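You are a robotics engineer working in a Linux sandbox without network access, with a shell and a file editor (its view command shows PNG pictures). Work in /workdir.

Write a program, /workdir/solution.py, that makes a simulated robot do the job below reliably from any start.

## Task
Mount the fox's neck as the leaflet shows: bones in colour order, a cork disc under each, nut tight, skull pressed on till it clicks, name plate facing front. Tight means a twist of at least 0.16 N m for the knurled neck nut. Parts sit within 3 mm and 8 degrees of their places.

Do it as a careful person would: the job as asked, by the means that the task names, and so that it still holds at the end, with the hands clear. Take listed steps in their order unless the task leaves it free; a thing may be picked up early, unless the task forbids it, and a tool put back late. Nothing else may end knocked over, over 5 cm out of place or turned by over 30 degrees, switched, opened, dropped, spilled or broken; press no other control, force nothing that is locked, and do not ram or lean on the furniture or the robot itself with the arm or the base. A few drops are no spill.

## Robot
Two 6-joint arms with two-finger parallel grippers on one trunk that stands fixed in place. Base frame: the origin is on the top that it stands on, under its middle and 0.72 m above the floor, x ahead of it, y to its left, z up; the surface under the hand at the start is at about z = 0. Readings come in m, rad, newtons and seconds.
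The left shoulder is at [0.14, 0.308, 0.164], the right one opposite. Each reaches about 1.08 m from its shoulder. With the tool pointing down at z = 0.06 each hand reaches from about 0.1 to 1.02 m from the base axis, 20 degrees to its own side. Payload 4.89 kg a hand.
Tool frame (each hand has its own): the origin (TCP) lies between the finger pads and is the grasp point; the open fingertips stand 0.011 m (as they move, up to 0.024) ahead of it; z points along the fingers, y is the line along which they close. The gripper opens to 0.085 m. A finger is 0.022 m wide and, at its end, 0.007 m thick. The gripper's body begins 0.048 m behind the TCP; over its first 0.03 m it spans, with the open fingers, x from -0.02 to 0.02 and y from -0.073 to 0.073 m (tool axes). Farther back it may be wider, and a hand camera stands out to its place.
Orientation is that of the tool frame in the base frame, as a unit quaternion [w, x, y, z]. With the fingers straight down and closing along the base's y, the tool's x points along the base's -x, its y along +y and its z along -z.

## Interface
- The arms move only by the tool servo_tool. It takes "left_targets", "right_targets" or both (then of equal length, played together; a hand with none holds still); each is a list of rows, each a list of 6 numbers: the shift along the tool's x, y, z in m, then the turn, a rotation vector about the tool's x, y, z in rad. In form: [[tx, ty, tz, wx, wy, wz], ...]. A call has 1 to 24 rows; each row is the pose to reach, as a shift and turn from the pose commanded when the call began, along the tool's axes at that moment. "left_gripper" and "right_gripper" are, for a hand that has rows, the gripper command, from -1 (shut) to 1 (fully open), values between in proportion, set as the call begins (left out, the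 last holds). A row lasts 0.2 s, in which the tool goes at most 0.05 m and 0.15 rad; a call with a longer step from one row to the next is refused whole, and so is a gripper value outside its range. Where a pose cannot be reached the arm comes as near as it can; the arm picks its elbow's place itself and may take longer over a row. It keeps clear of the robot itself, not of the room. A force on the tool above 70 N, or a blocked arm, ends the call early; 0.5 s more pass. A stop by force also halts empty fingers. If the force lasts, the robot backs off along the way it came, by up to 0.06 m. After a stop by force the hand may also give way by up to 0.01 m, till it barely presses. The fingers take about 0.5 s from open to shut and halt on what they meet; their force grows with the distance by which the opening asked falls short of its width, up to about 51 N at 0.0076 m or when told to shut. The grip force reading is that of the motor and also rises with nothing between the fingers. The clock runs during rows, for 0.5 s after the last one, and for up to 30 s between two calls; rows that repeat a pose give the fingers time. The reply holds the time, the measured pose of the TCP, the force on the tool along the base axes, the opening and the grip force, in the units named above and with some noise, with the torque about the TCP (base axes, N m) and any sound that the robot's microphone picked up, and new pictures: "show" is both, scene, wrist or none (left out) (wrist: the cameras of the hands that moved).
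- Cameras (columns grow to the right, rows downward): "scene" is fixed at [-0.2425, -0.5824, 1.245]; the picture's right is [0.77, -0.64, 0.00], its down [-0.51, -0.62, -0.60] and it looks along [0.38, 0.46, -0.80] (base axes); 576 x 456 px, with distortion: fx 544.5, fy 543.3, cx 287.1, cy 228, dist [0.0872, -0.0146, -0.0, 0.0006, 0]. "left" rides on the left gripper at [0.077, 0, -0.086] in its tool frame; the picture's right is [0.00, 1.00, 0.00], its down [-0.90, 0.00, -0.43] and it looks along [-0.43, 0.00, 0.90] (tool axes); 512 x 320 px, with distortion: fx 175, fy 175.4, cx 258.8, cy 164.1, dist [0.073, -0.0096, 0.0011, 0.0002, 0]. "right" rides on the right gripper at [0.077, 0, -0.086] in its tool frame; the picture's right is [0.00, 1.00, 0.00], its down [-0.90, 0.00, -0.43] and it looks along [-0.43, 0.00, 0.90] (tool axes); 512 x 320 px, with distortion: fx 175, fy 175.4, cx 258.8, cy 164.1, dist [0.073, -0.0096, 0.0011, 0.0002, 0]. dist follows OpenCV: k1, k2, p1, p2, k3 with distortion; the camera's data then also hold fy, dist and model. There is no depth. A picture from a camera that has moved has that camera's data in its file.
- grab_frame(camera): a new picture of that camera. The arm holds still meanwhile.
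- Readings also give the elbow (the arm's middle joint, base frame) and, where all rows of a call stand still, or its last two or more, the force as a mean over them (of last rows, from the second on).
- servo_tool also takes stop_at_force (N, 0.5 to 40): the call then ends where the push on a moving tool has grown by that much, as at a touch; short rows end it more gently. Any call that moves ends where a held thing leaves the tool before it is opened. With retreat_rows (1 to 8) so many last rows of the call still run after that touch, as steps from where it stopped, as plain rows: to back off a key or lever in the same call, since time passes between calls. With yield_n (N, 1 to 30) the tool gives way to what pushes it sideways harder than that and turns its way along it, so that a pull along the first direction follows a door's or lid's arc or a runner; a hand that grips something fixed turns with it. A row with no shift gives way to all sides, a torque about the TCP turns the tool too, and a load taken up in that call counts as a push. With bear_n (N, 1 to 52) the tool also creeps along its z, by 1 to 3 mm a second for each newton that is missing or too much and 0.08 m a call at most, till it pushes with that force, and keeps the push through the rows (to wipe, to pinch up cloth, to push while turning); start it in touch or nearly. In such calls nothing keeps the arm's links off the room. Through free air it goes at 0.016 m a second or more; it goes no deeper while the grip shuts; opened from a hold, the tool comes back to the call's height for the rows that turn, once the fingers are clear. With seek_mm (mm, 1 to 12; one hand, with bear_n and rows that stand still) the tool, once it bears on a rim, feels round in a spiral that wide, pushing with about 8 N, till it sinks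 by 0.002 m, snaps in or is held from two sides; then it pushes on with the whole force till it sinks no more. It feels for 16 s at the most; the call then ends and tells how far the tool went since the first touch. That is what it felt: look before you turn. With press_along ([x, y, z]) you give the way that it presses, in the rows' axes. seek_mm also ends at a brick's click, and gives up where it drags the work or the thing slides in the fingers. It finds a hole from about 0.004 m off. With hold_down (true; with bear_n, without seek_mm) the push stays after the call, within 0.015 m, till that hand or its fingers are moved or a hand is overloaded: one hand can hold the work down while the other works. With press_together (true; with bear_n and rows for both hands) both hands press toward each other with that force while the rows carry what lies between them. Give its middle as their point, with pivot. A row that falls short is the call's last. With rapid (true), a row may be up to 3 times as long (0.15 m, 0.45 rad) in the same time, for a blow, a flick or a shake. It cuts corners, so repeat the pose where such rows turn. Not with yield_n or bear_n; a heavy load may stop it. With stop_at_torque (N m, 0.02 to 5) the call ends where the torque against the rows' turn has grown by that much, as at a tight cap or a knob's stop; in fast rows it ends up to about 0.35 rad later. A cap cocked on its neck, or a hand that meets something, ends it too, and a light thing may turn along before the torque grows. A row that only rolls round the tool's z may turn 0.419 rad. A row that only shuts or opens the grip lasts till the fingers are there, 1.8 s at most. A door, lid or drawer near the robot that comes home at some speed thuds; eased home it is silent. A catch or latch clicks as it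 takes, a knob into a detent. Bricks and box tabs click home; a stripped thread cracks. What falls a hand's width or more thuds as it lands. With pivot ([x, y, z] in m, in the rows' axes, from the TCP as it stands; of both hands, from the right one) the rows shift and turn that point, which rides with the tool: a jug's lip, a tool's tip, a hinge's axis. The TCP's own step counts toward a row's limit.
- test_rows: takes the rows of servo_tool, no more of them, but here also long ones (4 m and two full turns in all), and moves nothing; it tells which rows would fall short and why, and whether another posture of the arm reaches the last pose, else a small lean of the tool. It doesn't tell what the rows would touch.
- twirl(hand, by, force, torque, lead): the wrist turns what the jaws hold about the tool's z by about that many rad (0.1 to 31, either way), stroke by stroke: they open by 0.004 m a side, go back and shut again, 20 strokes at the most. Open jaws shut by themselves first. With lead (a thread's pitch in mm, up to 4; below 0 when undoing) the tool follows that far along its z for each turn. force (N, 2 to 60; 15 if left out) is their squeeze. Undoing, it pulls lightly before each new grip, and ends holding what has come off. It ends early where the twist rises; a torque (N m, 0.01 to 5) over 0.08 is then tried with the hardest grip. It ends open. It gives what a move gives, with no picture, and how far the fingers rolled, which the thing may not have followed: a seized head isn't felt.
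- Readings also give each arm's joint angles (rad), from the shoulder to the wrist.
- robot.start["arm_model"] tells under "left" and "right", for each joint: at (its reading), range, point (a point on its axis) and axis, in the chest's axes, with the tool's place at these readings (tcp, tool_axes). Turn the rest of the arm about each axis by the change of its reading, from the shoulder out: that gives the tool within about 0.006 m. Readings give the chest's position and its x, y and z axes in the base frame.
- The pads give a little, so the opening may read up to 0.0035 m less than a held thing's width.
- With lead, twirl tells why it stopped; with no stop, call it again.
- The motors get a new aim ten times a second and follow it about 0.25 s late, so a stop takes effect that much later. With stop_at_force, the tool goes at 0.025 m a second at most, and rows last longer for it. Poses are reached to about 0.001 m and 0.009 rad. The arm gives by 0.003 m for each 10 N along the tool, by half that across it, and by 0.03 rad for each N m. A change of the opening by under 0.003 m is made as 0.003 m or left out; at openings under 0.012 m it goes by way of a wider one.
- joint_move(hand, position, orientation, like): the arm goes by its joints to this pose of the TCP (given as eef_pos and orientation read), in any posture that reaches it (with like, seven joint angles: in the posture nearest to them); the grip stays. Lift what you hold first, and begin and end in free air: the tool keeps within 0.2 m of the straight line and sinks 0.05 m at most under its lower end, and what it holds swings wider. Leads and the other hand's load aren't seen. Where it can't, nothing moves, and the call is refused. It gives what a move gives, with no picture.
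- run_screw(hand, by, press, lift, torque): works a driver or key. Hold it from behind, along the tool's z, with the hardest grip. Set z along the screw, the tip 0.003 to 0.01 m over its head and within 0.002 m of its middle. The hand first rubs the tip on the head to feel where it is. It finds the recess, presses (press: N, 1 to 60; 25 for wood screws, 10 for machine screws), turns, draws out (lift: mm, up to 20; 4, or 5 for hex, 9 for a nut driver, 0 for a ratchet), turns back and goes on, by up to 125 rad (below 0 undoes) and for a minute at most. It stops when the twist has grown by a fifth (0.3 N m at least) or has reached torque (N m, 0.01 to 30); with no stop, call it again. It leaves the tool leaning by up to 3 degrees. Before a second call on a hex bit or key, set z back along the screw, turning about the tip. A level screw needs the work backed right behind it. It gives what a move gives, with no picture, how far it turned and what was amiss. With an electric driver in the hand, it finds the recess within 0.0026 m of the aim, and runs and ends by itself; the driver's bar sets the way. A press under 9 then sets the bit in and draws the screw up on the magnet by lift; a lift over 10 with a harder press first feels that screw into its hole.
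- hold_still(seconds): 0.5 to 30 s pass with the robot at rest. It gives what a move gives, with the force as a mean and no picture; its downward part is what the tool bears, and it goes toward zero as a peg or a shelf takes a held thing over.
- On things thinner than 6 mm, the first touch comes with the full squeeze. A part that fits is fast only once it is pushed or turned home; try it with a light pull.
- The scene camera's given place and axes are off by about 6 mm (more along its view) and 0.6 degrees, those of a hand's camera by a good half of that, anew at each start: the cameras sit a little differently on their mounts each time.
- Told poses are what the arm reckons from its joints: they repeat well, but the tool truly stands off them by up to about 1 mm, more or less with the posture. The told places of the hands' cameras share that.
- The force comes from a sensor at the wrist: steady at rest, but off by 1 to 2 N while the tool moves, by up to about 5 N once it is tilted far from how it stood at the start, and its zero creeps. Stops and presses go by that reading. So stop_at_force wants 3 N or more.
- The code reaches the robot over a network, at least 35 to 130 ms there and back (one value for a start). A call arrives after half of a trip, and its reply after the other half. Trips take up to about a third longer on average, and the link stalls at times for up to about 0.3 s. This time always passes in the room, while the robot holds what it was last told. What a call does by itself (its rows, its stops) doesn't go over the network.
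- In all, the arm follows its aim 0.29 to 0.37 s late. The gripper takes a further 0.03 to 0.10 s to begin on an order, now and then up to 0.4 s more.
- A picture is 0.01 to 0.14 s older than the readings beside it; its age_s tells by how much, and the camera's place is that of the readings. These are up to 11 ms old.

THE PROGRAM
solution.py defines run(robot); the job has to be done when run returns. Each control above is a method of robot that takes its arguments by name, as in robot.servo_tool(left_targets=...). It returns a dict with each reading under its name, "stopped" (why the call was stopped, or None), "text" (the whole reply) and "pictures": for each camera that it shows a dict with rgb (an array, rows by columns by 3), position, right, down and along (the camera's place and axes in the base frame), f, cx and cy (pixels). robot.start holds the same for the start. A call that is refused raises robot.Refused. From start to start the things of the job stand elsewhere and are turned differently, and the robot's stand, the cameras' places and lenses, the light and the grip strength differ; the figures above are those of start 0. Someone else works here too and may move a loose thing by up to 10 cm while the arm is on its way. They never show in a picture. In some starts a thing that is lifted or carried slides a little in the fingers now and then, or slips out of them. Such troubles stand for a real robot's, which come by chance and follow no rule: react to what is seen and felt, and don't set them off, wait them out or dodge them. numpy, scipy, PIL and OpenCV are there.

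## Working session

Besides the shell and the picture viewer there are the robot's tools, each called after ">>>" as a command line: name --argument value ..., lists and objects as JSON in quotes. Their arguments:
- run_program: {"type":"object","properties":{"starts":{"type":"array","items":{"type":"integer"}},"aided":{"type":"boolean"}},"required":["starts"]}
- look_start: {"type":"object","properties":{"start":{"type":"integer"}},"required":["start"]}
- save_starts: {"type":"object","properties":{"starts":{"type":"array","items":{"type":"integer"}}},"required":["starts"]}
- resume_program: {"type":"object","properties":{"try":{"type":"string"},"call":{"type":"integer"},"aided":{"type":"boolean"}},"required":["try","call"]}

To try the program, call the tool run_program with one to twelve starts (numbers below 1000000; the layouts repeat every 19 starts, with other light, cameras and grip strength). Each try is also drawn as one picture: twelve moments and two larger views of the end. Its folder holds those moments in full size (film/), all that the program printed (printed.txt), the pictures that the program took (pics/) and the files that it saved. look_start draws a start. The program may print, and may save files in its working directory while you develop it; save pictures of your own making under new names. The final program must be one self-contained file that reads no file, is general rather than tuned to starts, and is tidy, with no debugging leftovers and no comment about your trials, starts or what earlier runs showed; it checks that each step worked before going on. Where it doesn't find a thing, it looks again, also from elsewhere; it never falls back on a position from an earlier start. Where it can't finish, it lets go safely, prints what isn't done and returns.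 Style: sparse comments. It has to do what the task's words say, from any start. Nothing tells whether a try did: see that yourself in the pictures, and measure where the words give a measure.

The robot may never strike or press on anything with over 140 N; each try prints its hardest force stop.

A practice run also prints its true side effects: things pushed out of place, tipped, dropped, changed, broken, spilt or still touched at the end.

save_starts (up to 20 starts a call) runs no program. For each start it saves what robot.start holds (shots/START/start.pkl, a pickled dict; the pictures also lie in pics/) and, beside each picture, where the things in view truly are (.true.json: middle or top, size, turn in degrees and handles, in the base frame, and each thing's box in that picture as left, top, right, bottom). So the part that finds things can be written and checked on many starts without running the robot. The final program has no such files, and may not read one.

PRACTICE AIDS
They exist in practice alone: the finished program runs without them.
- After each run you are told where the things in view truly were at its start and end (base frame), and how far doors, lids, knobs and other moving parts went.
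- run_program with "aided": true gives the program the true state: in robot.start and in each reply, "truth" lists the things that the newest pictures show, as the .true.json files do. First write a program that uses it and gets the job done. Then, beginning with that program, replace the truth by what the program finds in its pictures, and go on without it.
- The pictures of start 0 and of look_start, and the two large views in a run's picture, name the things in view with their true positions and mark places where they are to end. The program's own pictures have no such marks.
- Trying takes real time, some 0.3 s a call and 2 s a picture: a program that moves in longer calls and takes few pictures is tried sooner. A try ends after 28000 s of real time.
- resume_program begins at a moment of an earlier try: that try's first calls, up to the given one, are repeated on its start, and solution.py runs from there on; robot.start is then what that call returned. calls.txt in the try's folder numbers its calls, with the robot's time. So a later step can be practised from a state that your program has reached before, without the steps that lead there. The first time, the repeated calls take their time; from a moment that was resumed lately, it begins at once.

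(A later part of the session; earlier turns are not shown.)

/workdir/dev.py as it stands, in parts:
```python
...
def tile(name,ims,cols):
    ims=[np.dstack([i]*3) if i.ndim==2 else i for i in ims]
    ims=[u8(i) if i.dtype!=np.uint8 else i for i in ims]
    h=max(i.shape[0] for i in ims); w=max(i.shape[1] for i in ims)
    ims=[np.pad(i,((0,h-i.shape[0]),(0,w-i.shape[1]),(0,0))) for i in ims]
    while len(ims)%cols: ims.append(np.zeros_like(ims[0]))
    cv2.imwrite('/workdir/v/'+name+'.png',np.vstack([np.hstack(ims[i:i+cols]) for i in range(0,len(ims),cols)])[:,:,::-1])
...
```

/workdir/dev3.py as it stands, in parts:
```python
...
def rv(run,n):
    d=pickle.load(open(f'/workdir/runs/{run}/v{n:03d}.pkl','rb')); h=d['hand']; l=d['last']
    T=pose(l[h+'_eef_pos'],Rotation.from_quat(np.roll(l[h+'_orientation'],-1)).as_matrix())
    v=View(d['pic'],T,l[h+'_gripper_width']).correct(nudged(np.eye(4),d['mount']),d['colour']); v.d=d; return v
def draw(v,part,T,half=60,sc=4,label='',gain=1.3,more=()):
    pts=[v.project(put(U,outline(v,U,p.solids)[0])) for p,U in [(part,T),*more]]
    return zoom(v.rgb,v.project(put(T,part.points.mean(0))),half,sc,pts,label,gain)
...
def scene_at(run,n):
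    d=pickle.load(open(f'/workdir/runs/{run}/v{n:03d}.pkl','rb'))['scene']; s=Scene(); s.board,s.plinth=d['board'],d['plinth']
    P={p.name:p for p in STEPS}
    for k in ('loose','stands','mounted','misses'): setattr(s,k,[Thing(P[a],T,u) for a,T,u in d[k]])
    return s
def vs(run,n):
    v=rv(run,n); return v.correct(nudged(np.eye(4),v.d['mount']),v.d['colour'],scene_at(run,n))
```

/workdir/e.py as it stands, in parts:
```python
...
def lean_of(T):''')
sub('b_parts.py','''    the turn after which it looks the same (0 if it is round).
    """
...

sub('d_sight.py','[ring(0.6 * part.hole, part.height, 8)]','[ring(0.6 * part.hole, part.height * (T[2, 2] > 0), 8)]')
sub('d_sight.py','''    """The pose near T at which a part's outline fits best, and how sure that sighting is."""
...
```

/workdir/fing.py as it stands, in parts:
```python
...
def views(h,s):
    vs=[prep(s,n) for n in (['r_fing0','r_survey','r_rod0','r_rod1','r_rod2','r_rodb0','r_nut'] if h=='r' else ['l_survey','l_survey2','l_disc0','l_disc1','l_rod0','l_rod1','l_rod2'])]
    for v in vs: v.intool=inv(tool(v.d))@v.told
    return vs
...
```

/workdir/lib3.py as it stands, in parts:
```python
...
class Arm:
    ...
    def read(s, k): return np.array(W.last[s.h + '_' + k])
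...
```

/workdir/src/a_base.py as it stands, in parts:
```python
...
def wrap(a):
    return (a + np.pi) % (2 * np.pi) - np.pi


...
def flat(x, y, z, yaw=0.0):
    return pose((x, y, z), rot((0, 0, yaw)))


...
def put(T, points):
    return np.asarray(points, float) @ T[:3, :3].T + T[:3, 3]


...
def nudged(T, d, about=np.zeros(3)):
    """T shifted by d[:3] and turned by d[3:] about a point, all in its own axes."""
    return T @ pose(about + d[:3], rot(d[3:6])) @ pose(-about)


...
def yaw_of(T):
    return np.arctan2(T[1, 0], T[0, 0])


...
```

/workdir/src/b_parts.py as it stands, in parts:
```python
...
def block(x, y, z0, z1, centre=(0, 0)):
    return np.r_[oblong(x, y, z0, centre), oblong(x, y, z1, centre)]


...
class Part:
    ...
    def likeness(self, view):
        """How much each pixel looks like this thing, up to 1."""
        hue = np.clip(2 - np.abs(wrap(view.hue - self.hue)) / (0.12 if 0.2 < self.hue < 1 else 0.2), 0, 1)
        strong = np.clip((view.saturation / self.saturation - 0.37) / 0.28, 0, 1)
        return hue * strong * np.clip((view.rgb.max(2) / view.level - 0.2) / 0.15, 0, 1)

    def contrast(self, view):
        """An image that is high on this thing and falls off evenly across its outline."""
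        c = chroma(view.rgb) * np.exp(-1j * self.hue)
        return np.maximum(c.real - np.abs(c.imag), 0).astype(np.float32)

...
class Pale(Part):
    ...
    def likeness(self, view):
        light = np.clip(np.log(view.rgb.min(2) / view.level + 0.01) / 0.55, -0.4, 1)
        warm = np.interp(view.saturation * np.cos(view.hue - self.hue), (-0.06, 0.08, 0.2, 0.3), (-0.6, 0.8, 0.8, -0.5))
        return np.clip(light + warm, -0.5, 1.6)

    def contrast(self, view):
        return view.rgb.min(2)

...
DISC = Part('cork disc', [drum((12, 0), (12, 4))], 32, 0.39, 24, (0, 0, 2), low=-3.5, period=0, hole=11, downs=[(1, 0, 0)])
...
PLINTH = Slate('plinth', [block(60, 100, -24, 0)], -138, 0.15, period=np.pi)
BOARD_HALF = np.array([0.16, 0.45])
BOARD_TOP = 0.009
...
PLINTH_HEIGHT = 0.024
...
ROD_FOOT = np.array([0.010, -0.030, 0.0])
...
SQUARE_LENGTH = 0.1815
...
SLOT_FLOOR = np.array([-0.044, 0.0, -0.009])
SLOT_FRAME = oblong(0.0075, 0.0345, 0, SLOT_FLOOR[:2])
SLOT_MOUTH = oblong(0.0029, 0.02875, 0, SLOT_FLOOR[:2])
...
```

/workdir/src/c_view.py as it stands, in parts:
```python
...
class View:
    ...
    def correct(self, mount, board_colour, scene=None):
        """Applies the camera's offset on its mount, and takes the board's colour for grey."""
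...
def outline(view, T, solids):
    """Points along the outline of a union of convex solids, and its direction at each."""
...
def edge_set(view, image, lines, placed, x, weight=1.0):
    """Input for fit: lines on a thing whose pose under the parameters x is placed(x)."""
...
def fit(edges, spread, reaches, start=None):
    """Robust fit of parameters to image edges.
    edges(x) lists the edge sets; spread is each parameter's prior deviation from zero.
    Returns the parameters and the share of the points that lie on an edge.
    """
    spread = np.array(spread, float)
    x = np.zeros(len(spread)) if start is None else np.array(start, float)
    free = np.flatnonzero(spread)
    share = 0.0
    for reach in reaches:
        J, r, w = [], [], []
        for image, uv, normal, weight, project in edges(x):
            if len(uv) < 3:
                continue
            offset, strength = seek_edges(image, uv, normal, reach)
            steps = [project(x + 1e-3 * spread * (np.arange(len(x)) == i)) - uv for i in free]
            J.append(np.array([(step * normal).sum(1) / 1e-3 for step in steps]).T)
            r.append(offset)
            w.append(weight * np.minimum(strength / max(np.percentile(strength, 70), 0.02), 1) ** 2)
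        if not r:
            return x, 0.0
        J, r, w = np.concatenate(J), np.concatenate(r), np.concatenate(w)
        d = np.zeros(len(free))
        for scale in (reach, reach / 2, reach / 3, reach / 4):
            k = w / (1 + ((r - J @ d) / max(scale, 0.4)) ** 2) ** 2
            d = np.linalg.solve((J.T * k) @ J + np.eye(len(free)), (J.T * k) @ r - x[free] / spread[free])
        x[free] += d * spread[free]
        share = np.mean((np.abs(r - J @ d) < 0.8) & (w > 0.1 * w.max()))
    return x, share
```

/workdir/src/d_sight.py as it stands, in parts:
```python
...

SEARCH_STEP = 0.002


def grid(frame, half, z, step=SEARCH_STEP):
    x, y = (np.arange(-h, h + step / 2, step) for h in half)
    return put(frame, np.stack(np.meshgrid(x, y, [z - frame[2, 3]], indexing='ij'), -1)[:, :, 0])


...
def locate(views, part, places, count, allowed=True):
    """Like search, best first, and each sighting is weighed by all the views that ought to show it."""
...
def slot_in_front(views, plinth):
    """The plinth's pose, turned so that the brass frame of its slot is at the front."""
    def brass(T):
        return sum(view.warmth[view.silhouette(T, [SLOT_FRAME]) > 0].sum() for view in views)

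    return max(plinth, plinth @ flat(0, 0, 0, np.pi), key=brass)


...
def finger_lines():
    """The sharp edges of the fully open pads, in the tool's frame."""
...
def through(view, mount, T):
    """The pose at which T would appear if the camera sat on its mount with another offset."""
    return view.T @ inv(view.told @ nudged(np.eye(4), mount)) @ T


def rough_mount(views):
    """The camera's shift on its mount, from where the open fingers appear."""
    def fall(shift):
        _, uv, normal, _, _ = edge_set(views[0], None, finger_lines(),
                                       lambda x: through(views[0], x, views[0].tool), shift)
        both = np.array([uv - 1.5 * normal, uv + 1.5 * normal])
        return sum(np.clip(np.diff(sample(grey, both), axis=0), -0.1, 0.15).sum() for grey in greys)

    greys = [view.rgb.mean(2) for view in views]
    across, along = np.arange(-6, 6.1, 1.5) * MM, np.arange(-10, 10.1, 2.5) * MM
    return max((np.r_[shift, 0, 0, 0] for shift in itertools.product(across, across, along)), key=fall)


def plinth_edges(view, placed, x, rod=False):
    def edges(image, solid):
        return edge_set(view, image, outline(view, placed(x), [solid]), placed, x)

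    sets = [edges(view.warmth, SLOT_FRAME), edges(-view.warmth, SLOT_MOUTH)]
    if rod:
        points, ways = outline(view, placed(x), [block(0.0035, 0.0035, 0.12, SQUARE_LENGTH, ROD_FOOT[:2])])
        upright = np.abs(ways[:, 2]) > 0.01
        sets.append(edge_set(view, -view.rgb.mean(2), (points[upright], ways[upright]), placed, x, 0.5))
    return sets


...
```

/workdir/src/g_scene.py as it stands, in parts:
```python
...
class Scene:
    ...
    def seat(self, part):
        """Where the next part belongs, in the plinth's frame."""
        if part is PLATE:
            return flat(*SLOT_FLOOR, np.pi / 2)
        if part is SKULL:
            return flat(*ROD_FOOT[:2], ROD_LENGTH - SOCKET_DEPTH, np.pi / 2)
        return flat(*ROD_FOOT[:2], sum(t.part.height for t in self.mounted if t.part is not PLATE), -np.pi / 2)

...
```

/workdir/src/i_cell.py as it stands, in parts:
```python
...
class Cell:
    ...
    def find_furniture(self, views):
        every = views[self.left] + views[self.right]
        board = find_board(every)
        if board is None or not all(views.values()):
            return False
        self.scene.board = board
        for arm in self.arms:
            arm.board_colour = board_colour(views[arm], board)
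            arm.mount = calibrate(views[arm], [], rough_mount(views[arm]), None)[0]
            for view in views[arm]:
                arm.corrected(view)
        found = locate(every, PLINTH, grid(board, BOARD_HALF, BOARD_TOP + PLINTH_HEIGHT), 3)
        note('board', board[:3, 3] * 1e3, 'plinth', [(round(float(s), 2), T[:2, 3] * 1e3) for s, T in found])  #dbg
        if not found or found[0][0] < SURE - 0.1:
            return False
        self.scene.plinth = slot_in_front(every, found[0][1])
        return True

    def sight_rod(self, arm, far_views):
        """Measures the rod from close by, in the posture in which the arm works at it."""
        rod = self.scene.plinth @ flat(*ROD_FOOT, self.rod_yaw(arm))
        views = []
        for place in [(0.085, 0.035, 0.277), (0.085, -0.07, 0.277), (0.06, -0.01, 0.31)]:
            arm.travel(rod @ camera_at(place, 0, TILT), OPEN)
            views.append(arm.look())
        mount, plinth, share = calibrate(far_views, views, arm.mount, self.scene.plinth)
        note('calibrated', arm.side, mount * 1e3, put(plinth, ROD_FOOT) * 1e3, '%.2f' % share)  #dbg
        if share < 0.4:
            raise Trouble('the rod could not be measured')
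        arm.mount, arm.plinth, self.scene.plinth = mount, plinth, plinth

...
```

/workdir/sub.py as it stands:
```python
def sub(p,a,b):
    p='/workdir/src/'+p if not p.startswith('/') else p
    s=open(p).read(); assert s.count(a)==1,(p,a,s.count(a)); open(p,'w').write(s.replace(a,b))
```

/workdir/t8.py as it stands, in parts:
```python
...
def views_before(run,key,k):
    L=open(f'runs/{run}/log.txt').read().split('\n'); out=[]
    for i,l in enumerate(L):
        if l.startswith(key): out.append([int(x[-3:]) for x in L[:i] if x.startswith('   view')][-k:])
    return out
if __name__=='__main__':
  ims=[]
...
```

View /workdir/v/c.png

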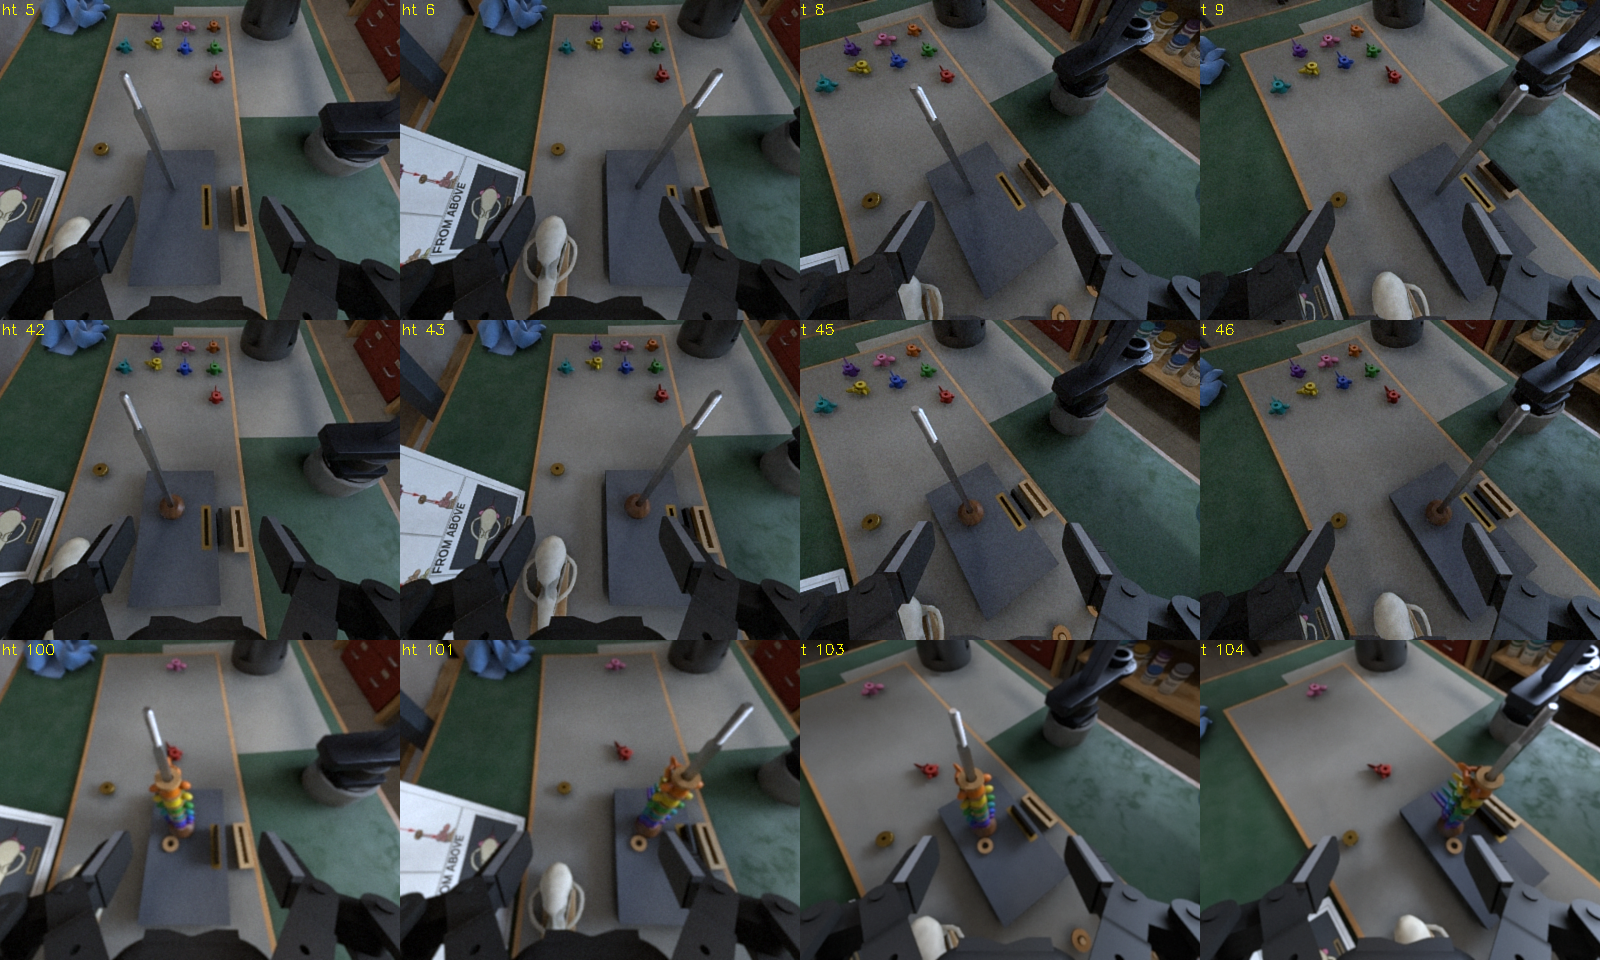

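```bash
cd /workdir && cp -r src src_027 && python3 - <<'E'
from sub import sub
s=open('src/d_sight.py').read()
a=s.index('def plinth_edges'); 
s=s[:a]+'''def slot_edges(view, placed, x):
    return [edge_set(view, image, outline(view, placed(x), [solid]), placed, x)
            for image, solid in ((view.warmth, SLOT_FRAME), (-view.warmth, SLOT_MOUTH))]


def rod_edges(view, placed, x, lowest):
    points, ways = outline(view, placed(x), [block(0.0035, 0.0035, 0.12, SQUARE_LENGTH, ROD_FOOT[:2])])
    sides = (np.abs(ways[:, 2]) > 0.01) & (points[:, 2] > lowest)
    return edge_set(view, -view.rgb.mean(2), (points[sides], ways[sides]), placed, x, 0.5)


def finger_edges(view, x):
    return edge_set(view, -view.rgb.mean(2), finger_lines(), lambda y: through(view, y[:6], view.tool), x, 0.5)


def calibrate(far_views, close_views, mount, plinth, stack_height):
    """Fits the camera's offset to the fingers, and with it the plinth to its outline, then its slot, then its rod."""
    def edges(x, stage):
        for view in far_views + close_views:
            def placed(y, view=view):
                return through(view, y[:6], nudged(plinth, y[6:]))

            yield finger_edges(view, x)
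            yield edge_set(view, PLINTH.contrast(view), outline(view, placed(x), PLINTH.solids), placed, x, W[stage])
            if stage > 0:
                yield from slot_edges(view, placed, x)
            if stage > 1 and view in close_views:
                yield rod_edges(view, placed, x, stack_height)

    x, spread = np.r_[mount, np.zeros(6)], MOUNT_SPREAD + [0.008, 0.008, 0.0005, 0, 0, 0.05]
    for stage, reaches in enumerate([(8, 6, 4, 3, 2), (3, 2, 2), (4, 3, 2, 1.5, 1.5)]):
        x, share = fit(lambda y: edges(y, stage), spread, reaches, x)
    return x[:6], nudged(plinth, x[6:]), share


def sight_slot(views, plinth):
    """The plinth's pose as these views show it at the slot."""
    def placed(x):
        return nudged(plinth, x, SLOT_FLOOR)

    x, share = fit(lambda x: [edges for view in views for edges in slot_edges(view, placed, x)],
                   [0.002, 0.002, 0, 0, 0, 0.01], (3, 2, 1.5, 1.5))
    return placed(x), share
W=[0.2,0.05,0.05]
'''
open('src/d_sight.py','w').write(s)
sub('d_sight.py','''    return max((np.r_[shift, 0, 0, 0] for shift in itertools.product(across, across, along)), key=fall)
''','''    shift = max((np.r_[shift, 0, 0, 0] for shift in itertools.product(across, across, along)), key=fall)
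    return fit(lambda x: [finger_edges(view, x) for view in views], MOUNT_SPREAD, (3, 3, 2, 2, 1.5, 1.5), shift)[0]
''')
sub('d_sight.py','SEARCH_STEP = 0.002\n','SEARCH_STEP = 0.002\nMOUNT_SPREAD = [0.004, 0.004, 0.005, 0.006, 0.006, 0.006]\n')
sub('i_cell.py','arm.mount = calibrate(views[arm], [], rough_mount(views[arm]), None)[0]','arm.mount = rough_mount(views[arm])')
sub('i_cell.py','arm.mount, self.scene.plinth)\n','arm.mount, self.scene.plinth, self.scene.seat(DISC)[2, 3])\n')
E
cat > t22.py <<'E'
from t8 import *
import dev,sys,glob,time,re
def cases(pat):
    for d in sorted(glob.glob('runs/'+pat)):
        run=d[5:]; L=open(d+'/log.txt').read().split('\n'); seen=[]; far=None
        for l in L:
            if l.startswith('   view'): seen.append(int(l[-3:]))
            if l.startswith('board'): far=seen[-4:]
            if l.startswith('calibrated'):
                side=l.split()[1]; nums=[float(x) for x in re.findall(r'-?\d+\.?\d*',l)]
                yield run,side,(far[:2] if side=='right' else far[2:]),seen[-3:],np.array(nums[6:8])
if __name__=='__main__':
    rng=np.random.default_rng(0)
    dev.W[:]=eval(sys.argv[2])
    for run,side,far,close,old in cases(sys.argv[1]):
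        F=[rv(run,n) for n in far]; C=[vs(run,n) for n in close]; sc=scene_at(run,close[0]); d=C[0].d
        for v in F: v.correct(nudged(np.eye(4),d['mount']),d['colour'],sc)
        tr=[t for t in (d['truth'] or []) if 'plinth' in t['name']]
        true=flat(*tr[0]['centre'][:2],.033,np.radians(tr[0]['yaw']+90)) if tr else flat(.29,.11,.033)
        out=[]; t0=time.time()
        for k in range(3):
            a=rng.uniform(0,7); P=true@flat(.011*np.cos(a),.011*np.sin(a),0,rng.uniform(-.07,.07)) if k else true
            m,T,share=calibrate(F,C,d['mount'],P,sc.seat(DISC)[2,3]); out.append(np.r_[(put(T,ROD_FOOT)-put(true,ROD_FOOT))[:2]*1e3,share])
        out=np.array(out); o=old-put(true,ROD_FOOT)[:2]*1e3
        print(run[-3:],side[0],len(sc.mounted),'old %.1f %.1f new %.1f %.1f sh %.2f'%(*o,*out[0]),'spread %.1f'%np.abs(out[1:,:2]-out[0,:2]).max(),flush=True)
E
(timeout 550 python3 t22.py '027*' '[.2,.05,.05]' > o1.txt 2>&1 &  timeout 550 python3 t22.py '025*' '[.2,.05,.05]' > o2.txt 2>&1; wait); cat o1.txt o2.txt | paste - - | head -50
```

```text
100 r 0 old -0.1 -0.3 new -0.1 -0.3 sh 0.42 spread 11.1	100 l 0 old -1.0 -0.6 new -2.0 -5.8 sh 0.34 spread 0.1
101 r 0 old 0.1 -0.8 new 0.1 -0.7 sh 0.39 spread 10.7	101 l 0 old 0.3 -0.6 new 0.3 -0.6 sh 0.41 spread 0.0
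102 r 0 old 0.3 -0.5 new 1.4 -1.5 sh 0.31 spread 9.5	102 l 0 old -0.3 -0.2 new 9.9 2.6 sh 0.27 spread 0.2
103 r 0 old 0.4 -0.5 new 0.5 -0.5 sh 0.39 spread 0.0	103 l 0 old 0.1 -0.8 new 10.5 1.9 sh 0.26 spread 0.1
103 r 18 old 1.1 0.2 new 1.8 -2.9 sh 0.22 spread 0.2	103 l 18 old -0.1 -1.3 new 10.7 -0.9 sh 0.26 spread 0.4
104 r 0 old -0.1 -0.8 new -0.2 -0.7 sh 0.34 spread 0.0	104 l 0 old 0.2 -1.0 new 0.2 -1.0 sh 0.39 spread 0.0
105 r 0 old 0.0 -0.4 new 0.0 -0.4 sh 0.46 spread 10.2	105 l 0 old -0.1 -0.5 new 11.1 2.8 sh 0.26 spread 0.4
106 r 0 old 0.0 -0.5 new 11.2 0.3 sh 0.29 spread 0.1	106 l 0 old 0.5 -0.3 new 0.6 -0.3 sh 0.40 spread 5.2
107 r 0 old -0.5 -0.3 new 0.8 -1.6 sh 0.35 spread 10.4	107 l 0 old 0.1 -0.6 new 10.2 2.6 sh 0.26 spread 0.3
108 r 0 old -9.9 0.1 new 9.8 -0.4 sh 0.26 spread 1.3	108 l 0 old -10.8 -4.3 new 8.0 2.1 sh 0.25 spread 0.2
108 r 0 old 0.0 -0.4 new 0.9 -1.1 sh 0.31 spread 9.8	108 l 0 old -0.5 -0.2 new 9.3 2.1 sh 0.26 spread 0.1
108 r 1 old -10.2 -1.0 new 1.1 -1.0 sh 0.30 spread 9.7	108 l 1 old -10.9 -4.3 new 8.2 1.8 sh 0.25 spread 0.6
108 r 1 old -11.3 -1.5 new 1.0 -1.2 sh 0.32 spread 1.0	108 l 1 old -12.2 -4.1 new 8.2 1.8 sh 0.26 spread 0.4
108 r 1 old -10.1 -0.8 new 0.1 -0.6 sh 0.40 spread 0.0	108 l 1 old -11.0 -4.2 new 8.4 2.0 sh 0.25 spread 0.1
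108 r 1 old -10.4 -1.0 new 1.1 -1.3 sh 0.31 spread 9.7	108 l 1 old -11.2 -4.4 new 8.2 1.8 sh 0.25 spread 8.6
108 r 1 old -9.8 -1.0 new 0.8 -0.8 sh 0.31 spread 1.0	108 l 1 old -11.7 -4.4 new 8.3 1.9 sh 0.24 spread 0.1
109 r 0 old 0.3 0.0 new 0.4 0.0 sh 0.39 spread 10.7	109 l 0 old -0.1 -0.4 new 10.4 2.7 sh 0.27 spread 0.1
110 r 0 old 0.6 -0.9 new 0.6 -0.9 sh 0.36 spread 1.8	110 l 0 old -0.4 -0.8 new -0.4 -0.9 sh 0.39 spread 11.3
110 r 5 old 0.6 -0.8 new 0.6 -0.9 sh 0.32 spread 0.0	110 l 5 old -0.5 -0.6 new 9.3 1.6 sh 0.24 spread 0.1
110 r 15 old 8.8 -2.7 new 0.2 -0.4 sh 0.30 spread 11.2	110 l 15 old 9.7 1.0 new 8.3 3.6 sh 0.23 spread 2.5
110 r 15 old 9.7 -3.2 new 0.5 -0.4 sh 0.30 spread 0.1	110 l 15 old 9.9 1.1 new 9.9 1.2 sh 0.26 spread 24.3
110 r 15 old 10.0 -2.5 new 0.6 -0.2 sh 0.30 spread 12.0	110 l 15 old 9.9 0.8 new 9.9 0.9 sh 0.26 spread 0.2
110 r 15 old 0.3 -0.5 new 0.2 -0.4 sh 0.29 spread 0.1	110 l 15 old -0.6 -0.4 new 10.4 1.4 sh 0.23 spread 24.2
111 r 0 old 0.0 0.5 new 11.5 0.9 sh 0.23 spread 11.5	111 l 0 old 1.0 -0.8 new 11.7 2.1 sh 0.26 spread 0.1
t31 r 0 old 0.4 -0.4 new 0.7 -2.3 sh 0.33 spread 10.9	t31 l 0 old 0.9 -0.4 new 10.7 2.2 sh 0.27 spread 0.1
t32 r 0 old -0.1 -0.7 new -0.0 -0.7 sh 0.36 spread 10.6	t32 l 0 old -0.4 -1.1 new -0.3 -0.7 sh 0.36 spread 9.4
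t33 r 0 old 0.2 -0.7 new 1.1 -1.2 sh 0.32 spread 0.0	t33 l 0 old 0.0 -0.7 new 11.3 2.4 sh 0.27 spread 0.3
t34 r 0 old 0.2 -0.5 new 0.2 -0.5 sh 0.38 spread 10.7	t34 l 0 old 0.0 -0.7 new 10.7 2.2 sh 0.28 spread 0.1
t35 r 0 old 0.0 -0.3 new 10.4 -0.1 sh 0.22 spread 9.3	t35 l 0 old -0.1 -0.4 new 10.6 2.4 sh 0.28 spread 0.3
t36 r 0 old 0.1 -0.6 new 0.1 -0.5 sh 0.43 spread 11.5	t36 l 0 old 0.0 -0.9 new 10.7 1.9 sh 0.26 spread 0.2
t37 r 0 old -0.7 -0.3 new 10.0 -0.1 sh 0.25 spread 9.6	t37 l 0 old -0.3 -0.2 new 11.2 2.8 sh 0.25 spread 0.4
t38 r 0 old 0.4 -0.4 new 11.1 0.8 sh 0.28 spread 0.1	t38 l 0 old -0.3 -0.8 new 10.7 2.5 sh 0.27 spread 0.1
t39 r 0 old 0.1 -0.4 new 0.1 -0.3 sh 0.42 spread 0.0	t39 l 0 old -0.1 -0.5 new 11.1 3.2 sh 0.26 spread 0.2
t40 r 0 old -0.4 -0.2 new 10.7 0.5 sh 0.26 spread 0.2	t40 l 0 old -0.2 -0.6 new 10.1 1.9 sh 0.27 spread 0.1
t41 r 0 old -0.1 -0.6 new 9.4 0.3 sh 0.23 spread 0.4	t41 l 0 old -0.3 -0.1 new 11.2 2.9 sh 0.25 spread 11.4
t42 r 0 old -0.3 -0.5 new 0.6 -1.6 sh 0.31 spread 8.6	t42 l 0 old -0.3 -0.7 new 9.5 2.0 sh 0.25 spread 0.1
```

```bash
cd /workdir && cat > t21.py <<'E'
from t8 import *
ims=[]
for run,ns in (('027_start106',(2,4,5,8)),('027_start108',(2,4,5,8))):
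    for n in ns:
        v=vs(run,n); m=rv(run,40 if n in(4,8) else 40).d
        d=[rv(run,k).d for k in range(12,60) if rv(run,k).d['hand']==v.d['hand']][0 if run[-1]=='6' else 8]
        v.correct(nudged(np.eye(4),d['mount']),d['colour'])
        ims.append(draw(v,PLINTH,flat(.29,.11,.033),90,2.2,f'{run[-3:]} {n}',1.4))
tile('c',ims,4)
E
python3 t21.py | head
```

```text
(no output)
```

View /workdir/v/c.png

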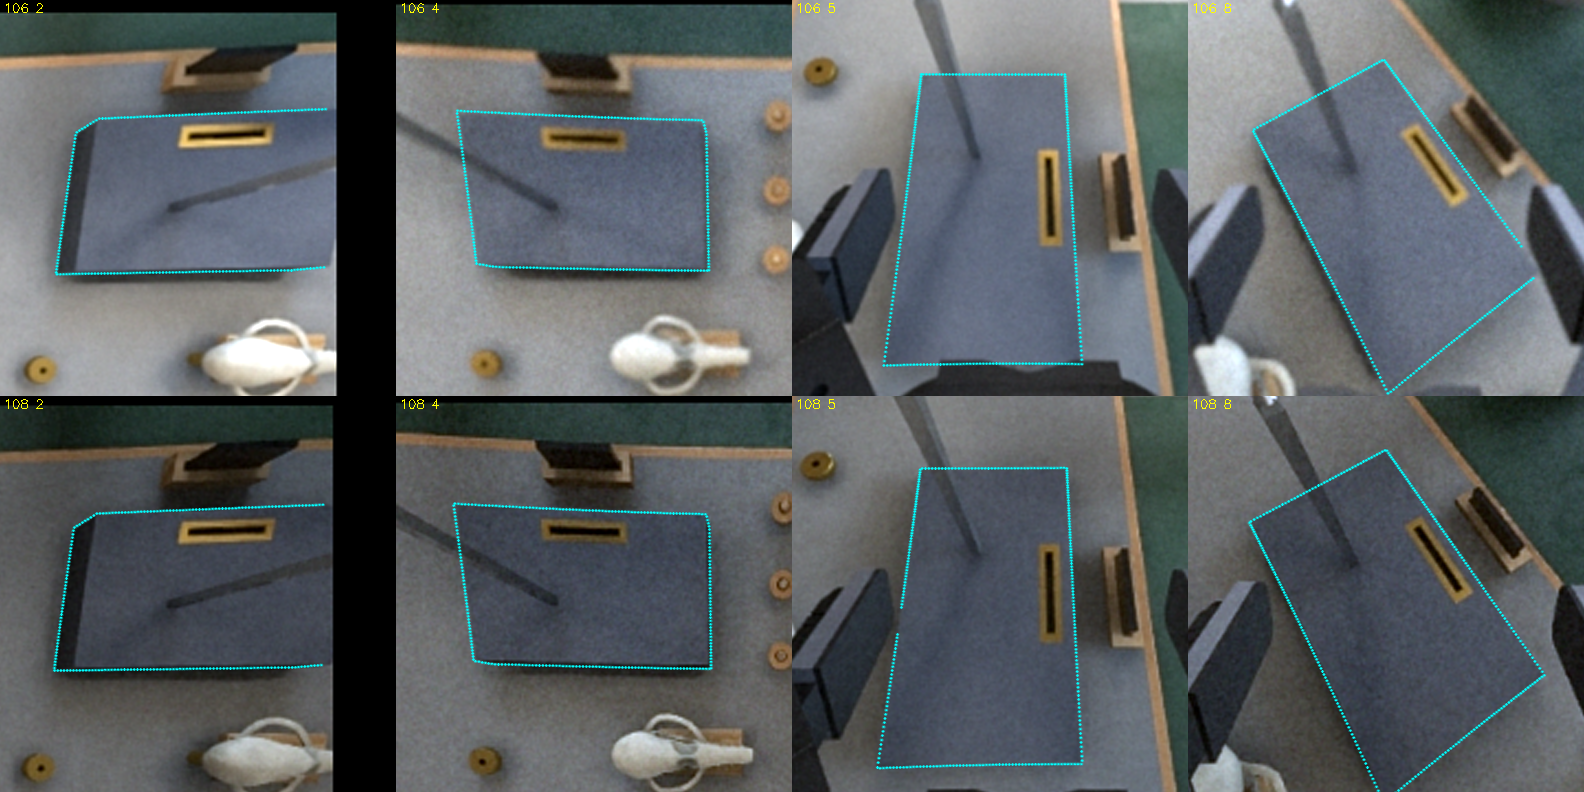

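```bash
cd /workdir && python3 - <<'E'
from sub import sub
sub('b_parts.py','''    def contrast(self, view):
        return -view.rgb[..., 0]
''','''    def contrast(self, view):
        return np.clip(cv2.GaussianBlur(self.likeness(view), (0, 0), 1), 0, 1).astype(np.float32)
''')
E
cat > sum22.py <<'E'
import sys,numpy as np
L=[l.split() for f in ('o1.txt','o2.txt') for l in open(f)]
A=np.array([[float(l[i]) for i in (2,4,5,7,8,10,12)] for l in L]); bad=(np.abs(A[:,3:5]).max(1)>1.6)|(A[:,6]>.6)
for l,b in zip(L,bad):
    if b or l[2] not in '01': print(*l)
g=~bad&(A[:,0]==0)&(np.abs(A[:,1:3]).max(1)<3)
print(len(L),'bad',bad.sum(),'new-old',(A[g,3:5]-A[g,1:3]).mean(0).round(2),np.abs(A[g,3:5]-A[g,1:3]).max(0),'share',np.percentile(A[~bad,5],[0,10,50,100]))
E
(timeout 550 python3 t22.py '027*' '[.2,.05,.05]' > o1.txt 2>&1 &  timeout 550 python3 t22.py '025*' '[.2,.05,.05]' > o2.txt 2>&1; wait); python3 sum22.py | head -40
```

```text
103 r 18 old 1.1 0.2 new 0.7 -0.2 sh 0.26 spread 0.3
103 l 18 old -0.1 -1.3 new 0.6 -0.8 sh 0.31 spread 0.3
110 r 5 old 0.6 -0.8 new 0.6 -0.9 sh 0.32 spread 0.0
110 l 5 old -0.5 -0.6 new -0.5 -0.6 sh 0.31 spread 0.0
110 r 15 old 8.8 -2.7 new 0.2 -0.4 sh 0.30 spread 0.1
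110 l 15 old 9.7 1.0 new -0.6 -0.1 sh 0.31 spread 0.0
110 r 15 old 9.7 -3.2 new 0.5 -0.4 sh 0.30 spread 0.1
110 l 15 old 9.9 1.1 new -0.6 -0.1 sh 0.30 spread 0.0
110 r 15 old 10.0 -2.5 new 0.5 -0.0 sh 0.30 spread 0.1
110 l 15 old 9.9 0.8 new -0.7 -0.3 sh 0.32 spread 0.0
110 r 15 old 0.3 -0.5 new 0.3 -0.5 sh 0.29 spread 0.1
110 l 15 old -0.6 -0.4 new -0.6 -0.4 sh 0.30 spread 0.1
72 bad 0 new-old [-0.03  0.03] [0.2 0.2] share [0.26 0.31 0.39 0.47]
```

```bash
cd /workdir && python3 - <<'E'
from sub import sub
sub('c_view.py','''        J, r, w = [], [], []
''','''        J, r, w, clear = [], [], [], []
''')
sub('c_view.py','''            w.append(weight * np.minimum(strength / max(np.percentile(strength, 70), 0.02), 1) ** 2)
''','''            w.append(np.full(len(uv), weight))
            clear.append(np.minimum(strength / max(np.percentile(strength, 70), 0.02), 1) ** 2)
''')
sub('c_view.py','''        J, r, w = np.concatenate(J), np.concatenate(r), np.concatenate(w)
''','''        J, r, w, clear = map(np.concatenate, (J, r, w, clear))
''')
sub('c_view.py','k = w / (1 + ','k = w * clear / (1 + ')
sub('c_view.py','share = np.mean((np.abs(r - J @ d) < 0.8) & (w > 0.1 * w.max()))','share = np.average((np.abs(r - J @ d) < 0.8) & (clear > 0.1 * clear.max()), weights=w)')
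sub('d_sight.py','''W=[0.2,0.05,0.05]
''','')
sub('d_sight.py','''            yield edge_set(view, PLINTH.contrast(view), outline(view, placed(x), PLINTH.solids), placed, x, W[stage])
''','''            yield edge_set(view, PLINTH.contrast(view), outline(view, placed(x), PLINTH.solids), placed, x,
                           0.05 if stage else 0.2)
''')
E
sed -i 's/    dev.W\[:\]=.*//' t22.py
cat > t23.py <<'E'
from t22 import *
old=lambda view:-view.rgb[...,0]
prev=None
for run,side,far,close,o in cases(sys.argv[1]):
    if side=='right': prev=(far,close); continue
    V=[]
    for f,c in (prev,(far,close)):
        d=rv(run,c[0]).d; V+=[rv(run,n).correct(nudged(np.eye(4),d['mount']),d['colour'],scene_at(run,f[0])) for n in f]
    sc=scene_at(run,close[0])
    found=locate(V,PLINTH,grid(sc.board,BOARD_HALF,BOARD_TOP+PLINTH_HEIGHT),3)
    print(run[-3:],len(sc.mounted),'%.2f'%found[0][0],(found[0][1][:2,3]*1e3).round(),'%.0f'%np.degrees(wrap(yaw_of(slot_in_front(V,found[0][1])))),'%.2f'%(found[1][0] if found[1:] else 0),flush=True)
E
(timeout 550 python3 t23.py '027*' > o3.txt 2>&1 &  timeout 550 python3 t23.py '025*' > o4.txt 2>&1; wait); cat o3.txt o4.txt | paste - - - - | head -20
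(timeout 450 python3 t22.py '027*' > o1.txt 2>&1 &  timeout 450 python3 t22.py '025*' > o2.txt 2>&1; wait); python3 sum22.py | tail -13 | sed -n '1,2p;5,6p;13p'
```

```text
100 0 0.93 [288. 108.] -0 0.23	101 0 0.93 [288. 109.] 0 0.00	102 0 0.85 [287. 108.] -0 0.00	103 0 0.87 [288. 107.] 0 0.00
103 18 0.80 [290. 105.] 0 0.00	104 0 0.82 [290. 109.] 1 0.00	105 0 0.89 [290. 108.] 0 0.00	106 0 0.86 [291. 108.] -0 0.20
107 0 0.85 [287. 111.] -0 0.17	108 0 0.90 [285. 112.] -0 0.21	108 0 0.90 [285. 111.] -1 0.00	108 1 0.82 [285. 112.] -1 0.00
108 1 0.84 [285. 112.] -1 0.00	108 1 0.84 [286. 111.] -1 0.26	108 1 0.83 [283. 110.] -1 0.00	108 1 0.84 [285. 111.] -1 0.00
109 0 0.91 [286. 111.] -1 0.26	110 0 0.93 [289. 109.] -0 0.00	110 5 0.82 [290. 109.] -1 0.15	110 15 0.52 [282. 109.] -5 0.25
110 15 0.51 [282. 110.] -5 0.25	110 15 0.53 [282. 109.] -5 0.26	110 15 0.65 [282. 106.] -5 0.26	111 0 0.80 [286. 108.] 0 0.00
t31 0 0.88 [290. 110.] -0 0.00	t32 0 0.85 [285. 109.] 0 0.25	t33 0 0.87 [287. 108.] -0 0.20	t34 0 0.92 [290. 110.] 0 0.00
t35 0 0.77 [287. 114.] -0 0.51	t36 0 0.91 [288. 110.] -0 0.00	t37 0 0.90 [290. 111.] 0 0.00	t38 0 0.89 [289. 109.] 0 0.17
t39 0 0.92 [289. 110.] -0 0.00	t40 0 0.88 [286. 109.] 0 0.00	t41 0 0.91 [290. 108.] 0 0.43	t42 0 0.88 [287. 109.] 0 0.00
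103 r 18 old 1.1 0.2 new 0.7 -0.2 sh 0.60 spread 0.3
103 l 18 old -0.1 -1.3 new 0.6 -0.8 sh 0.66 spread 0.3
110 r 15 old 8.8 -2.7 new 0.2 -0.4 sh 0.64 spread 0.1
110 l 15 old 9.7 1.0 new -0.6 -0.1 sh 0.62 spread 0.0
72 bad 0 new-old [-0.03  0.03] [0.2 0.2] share [0.59 0.63 0.82 0.91]
```

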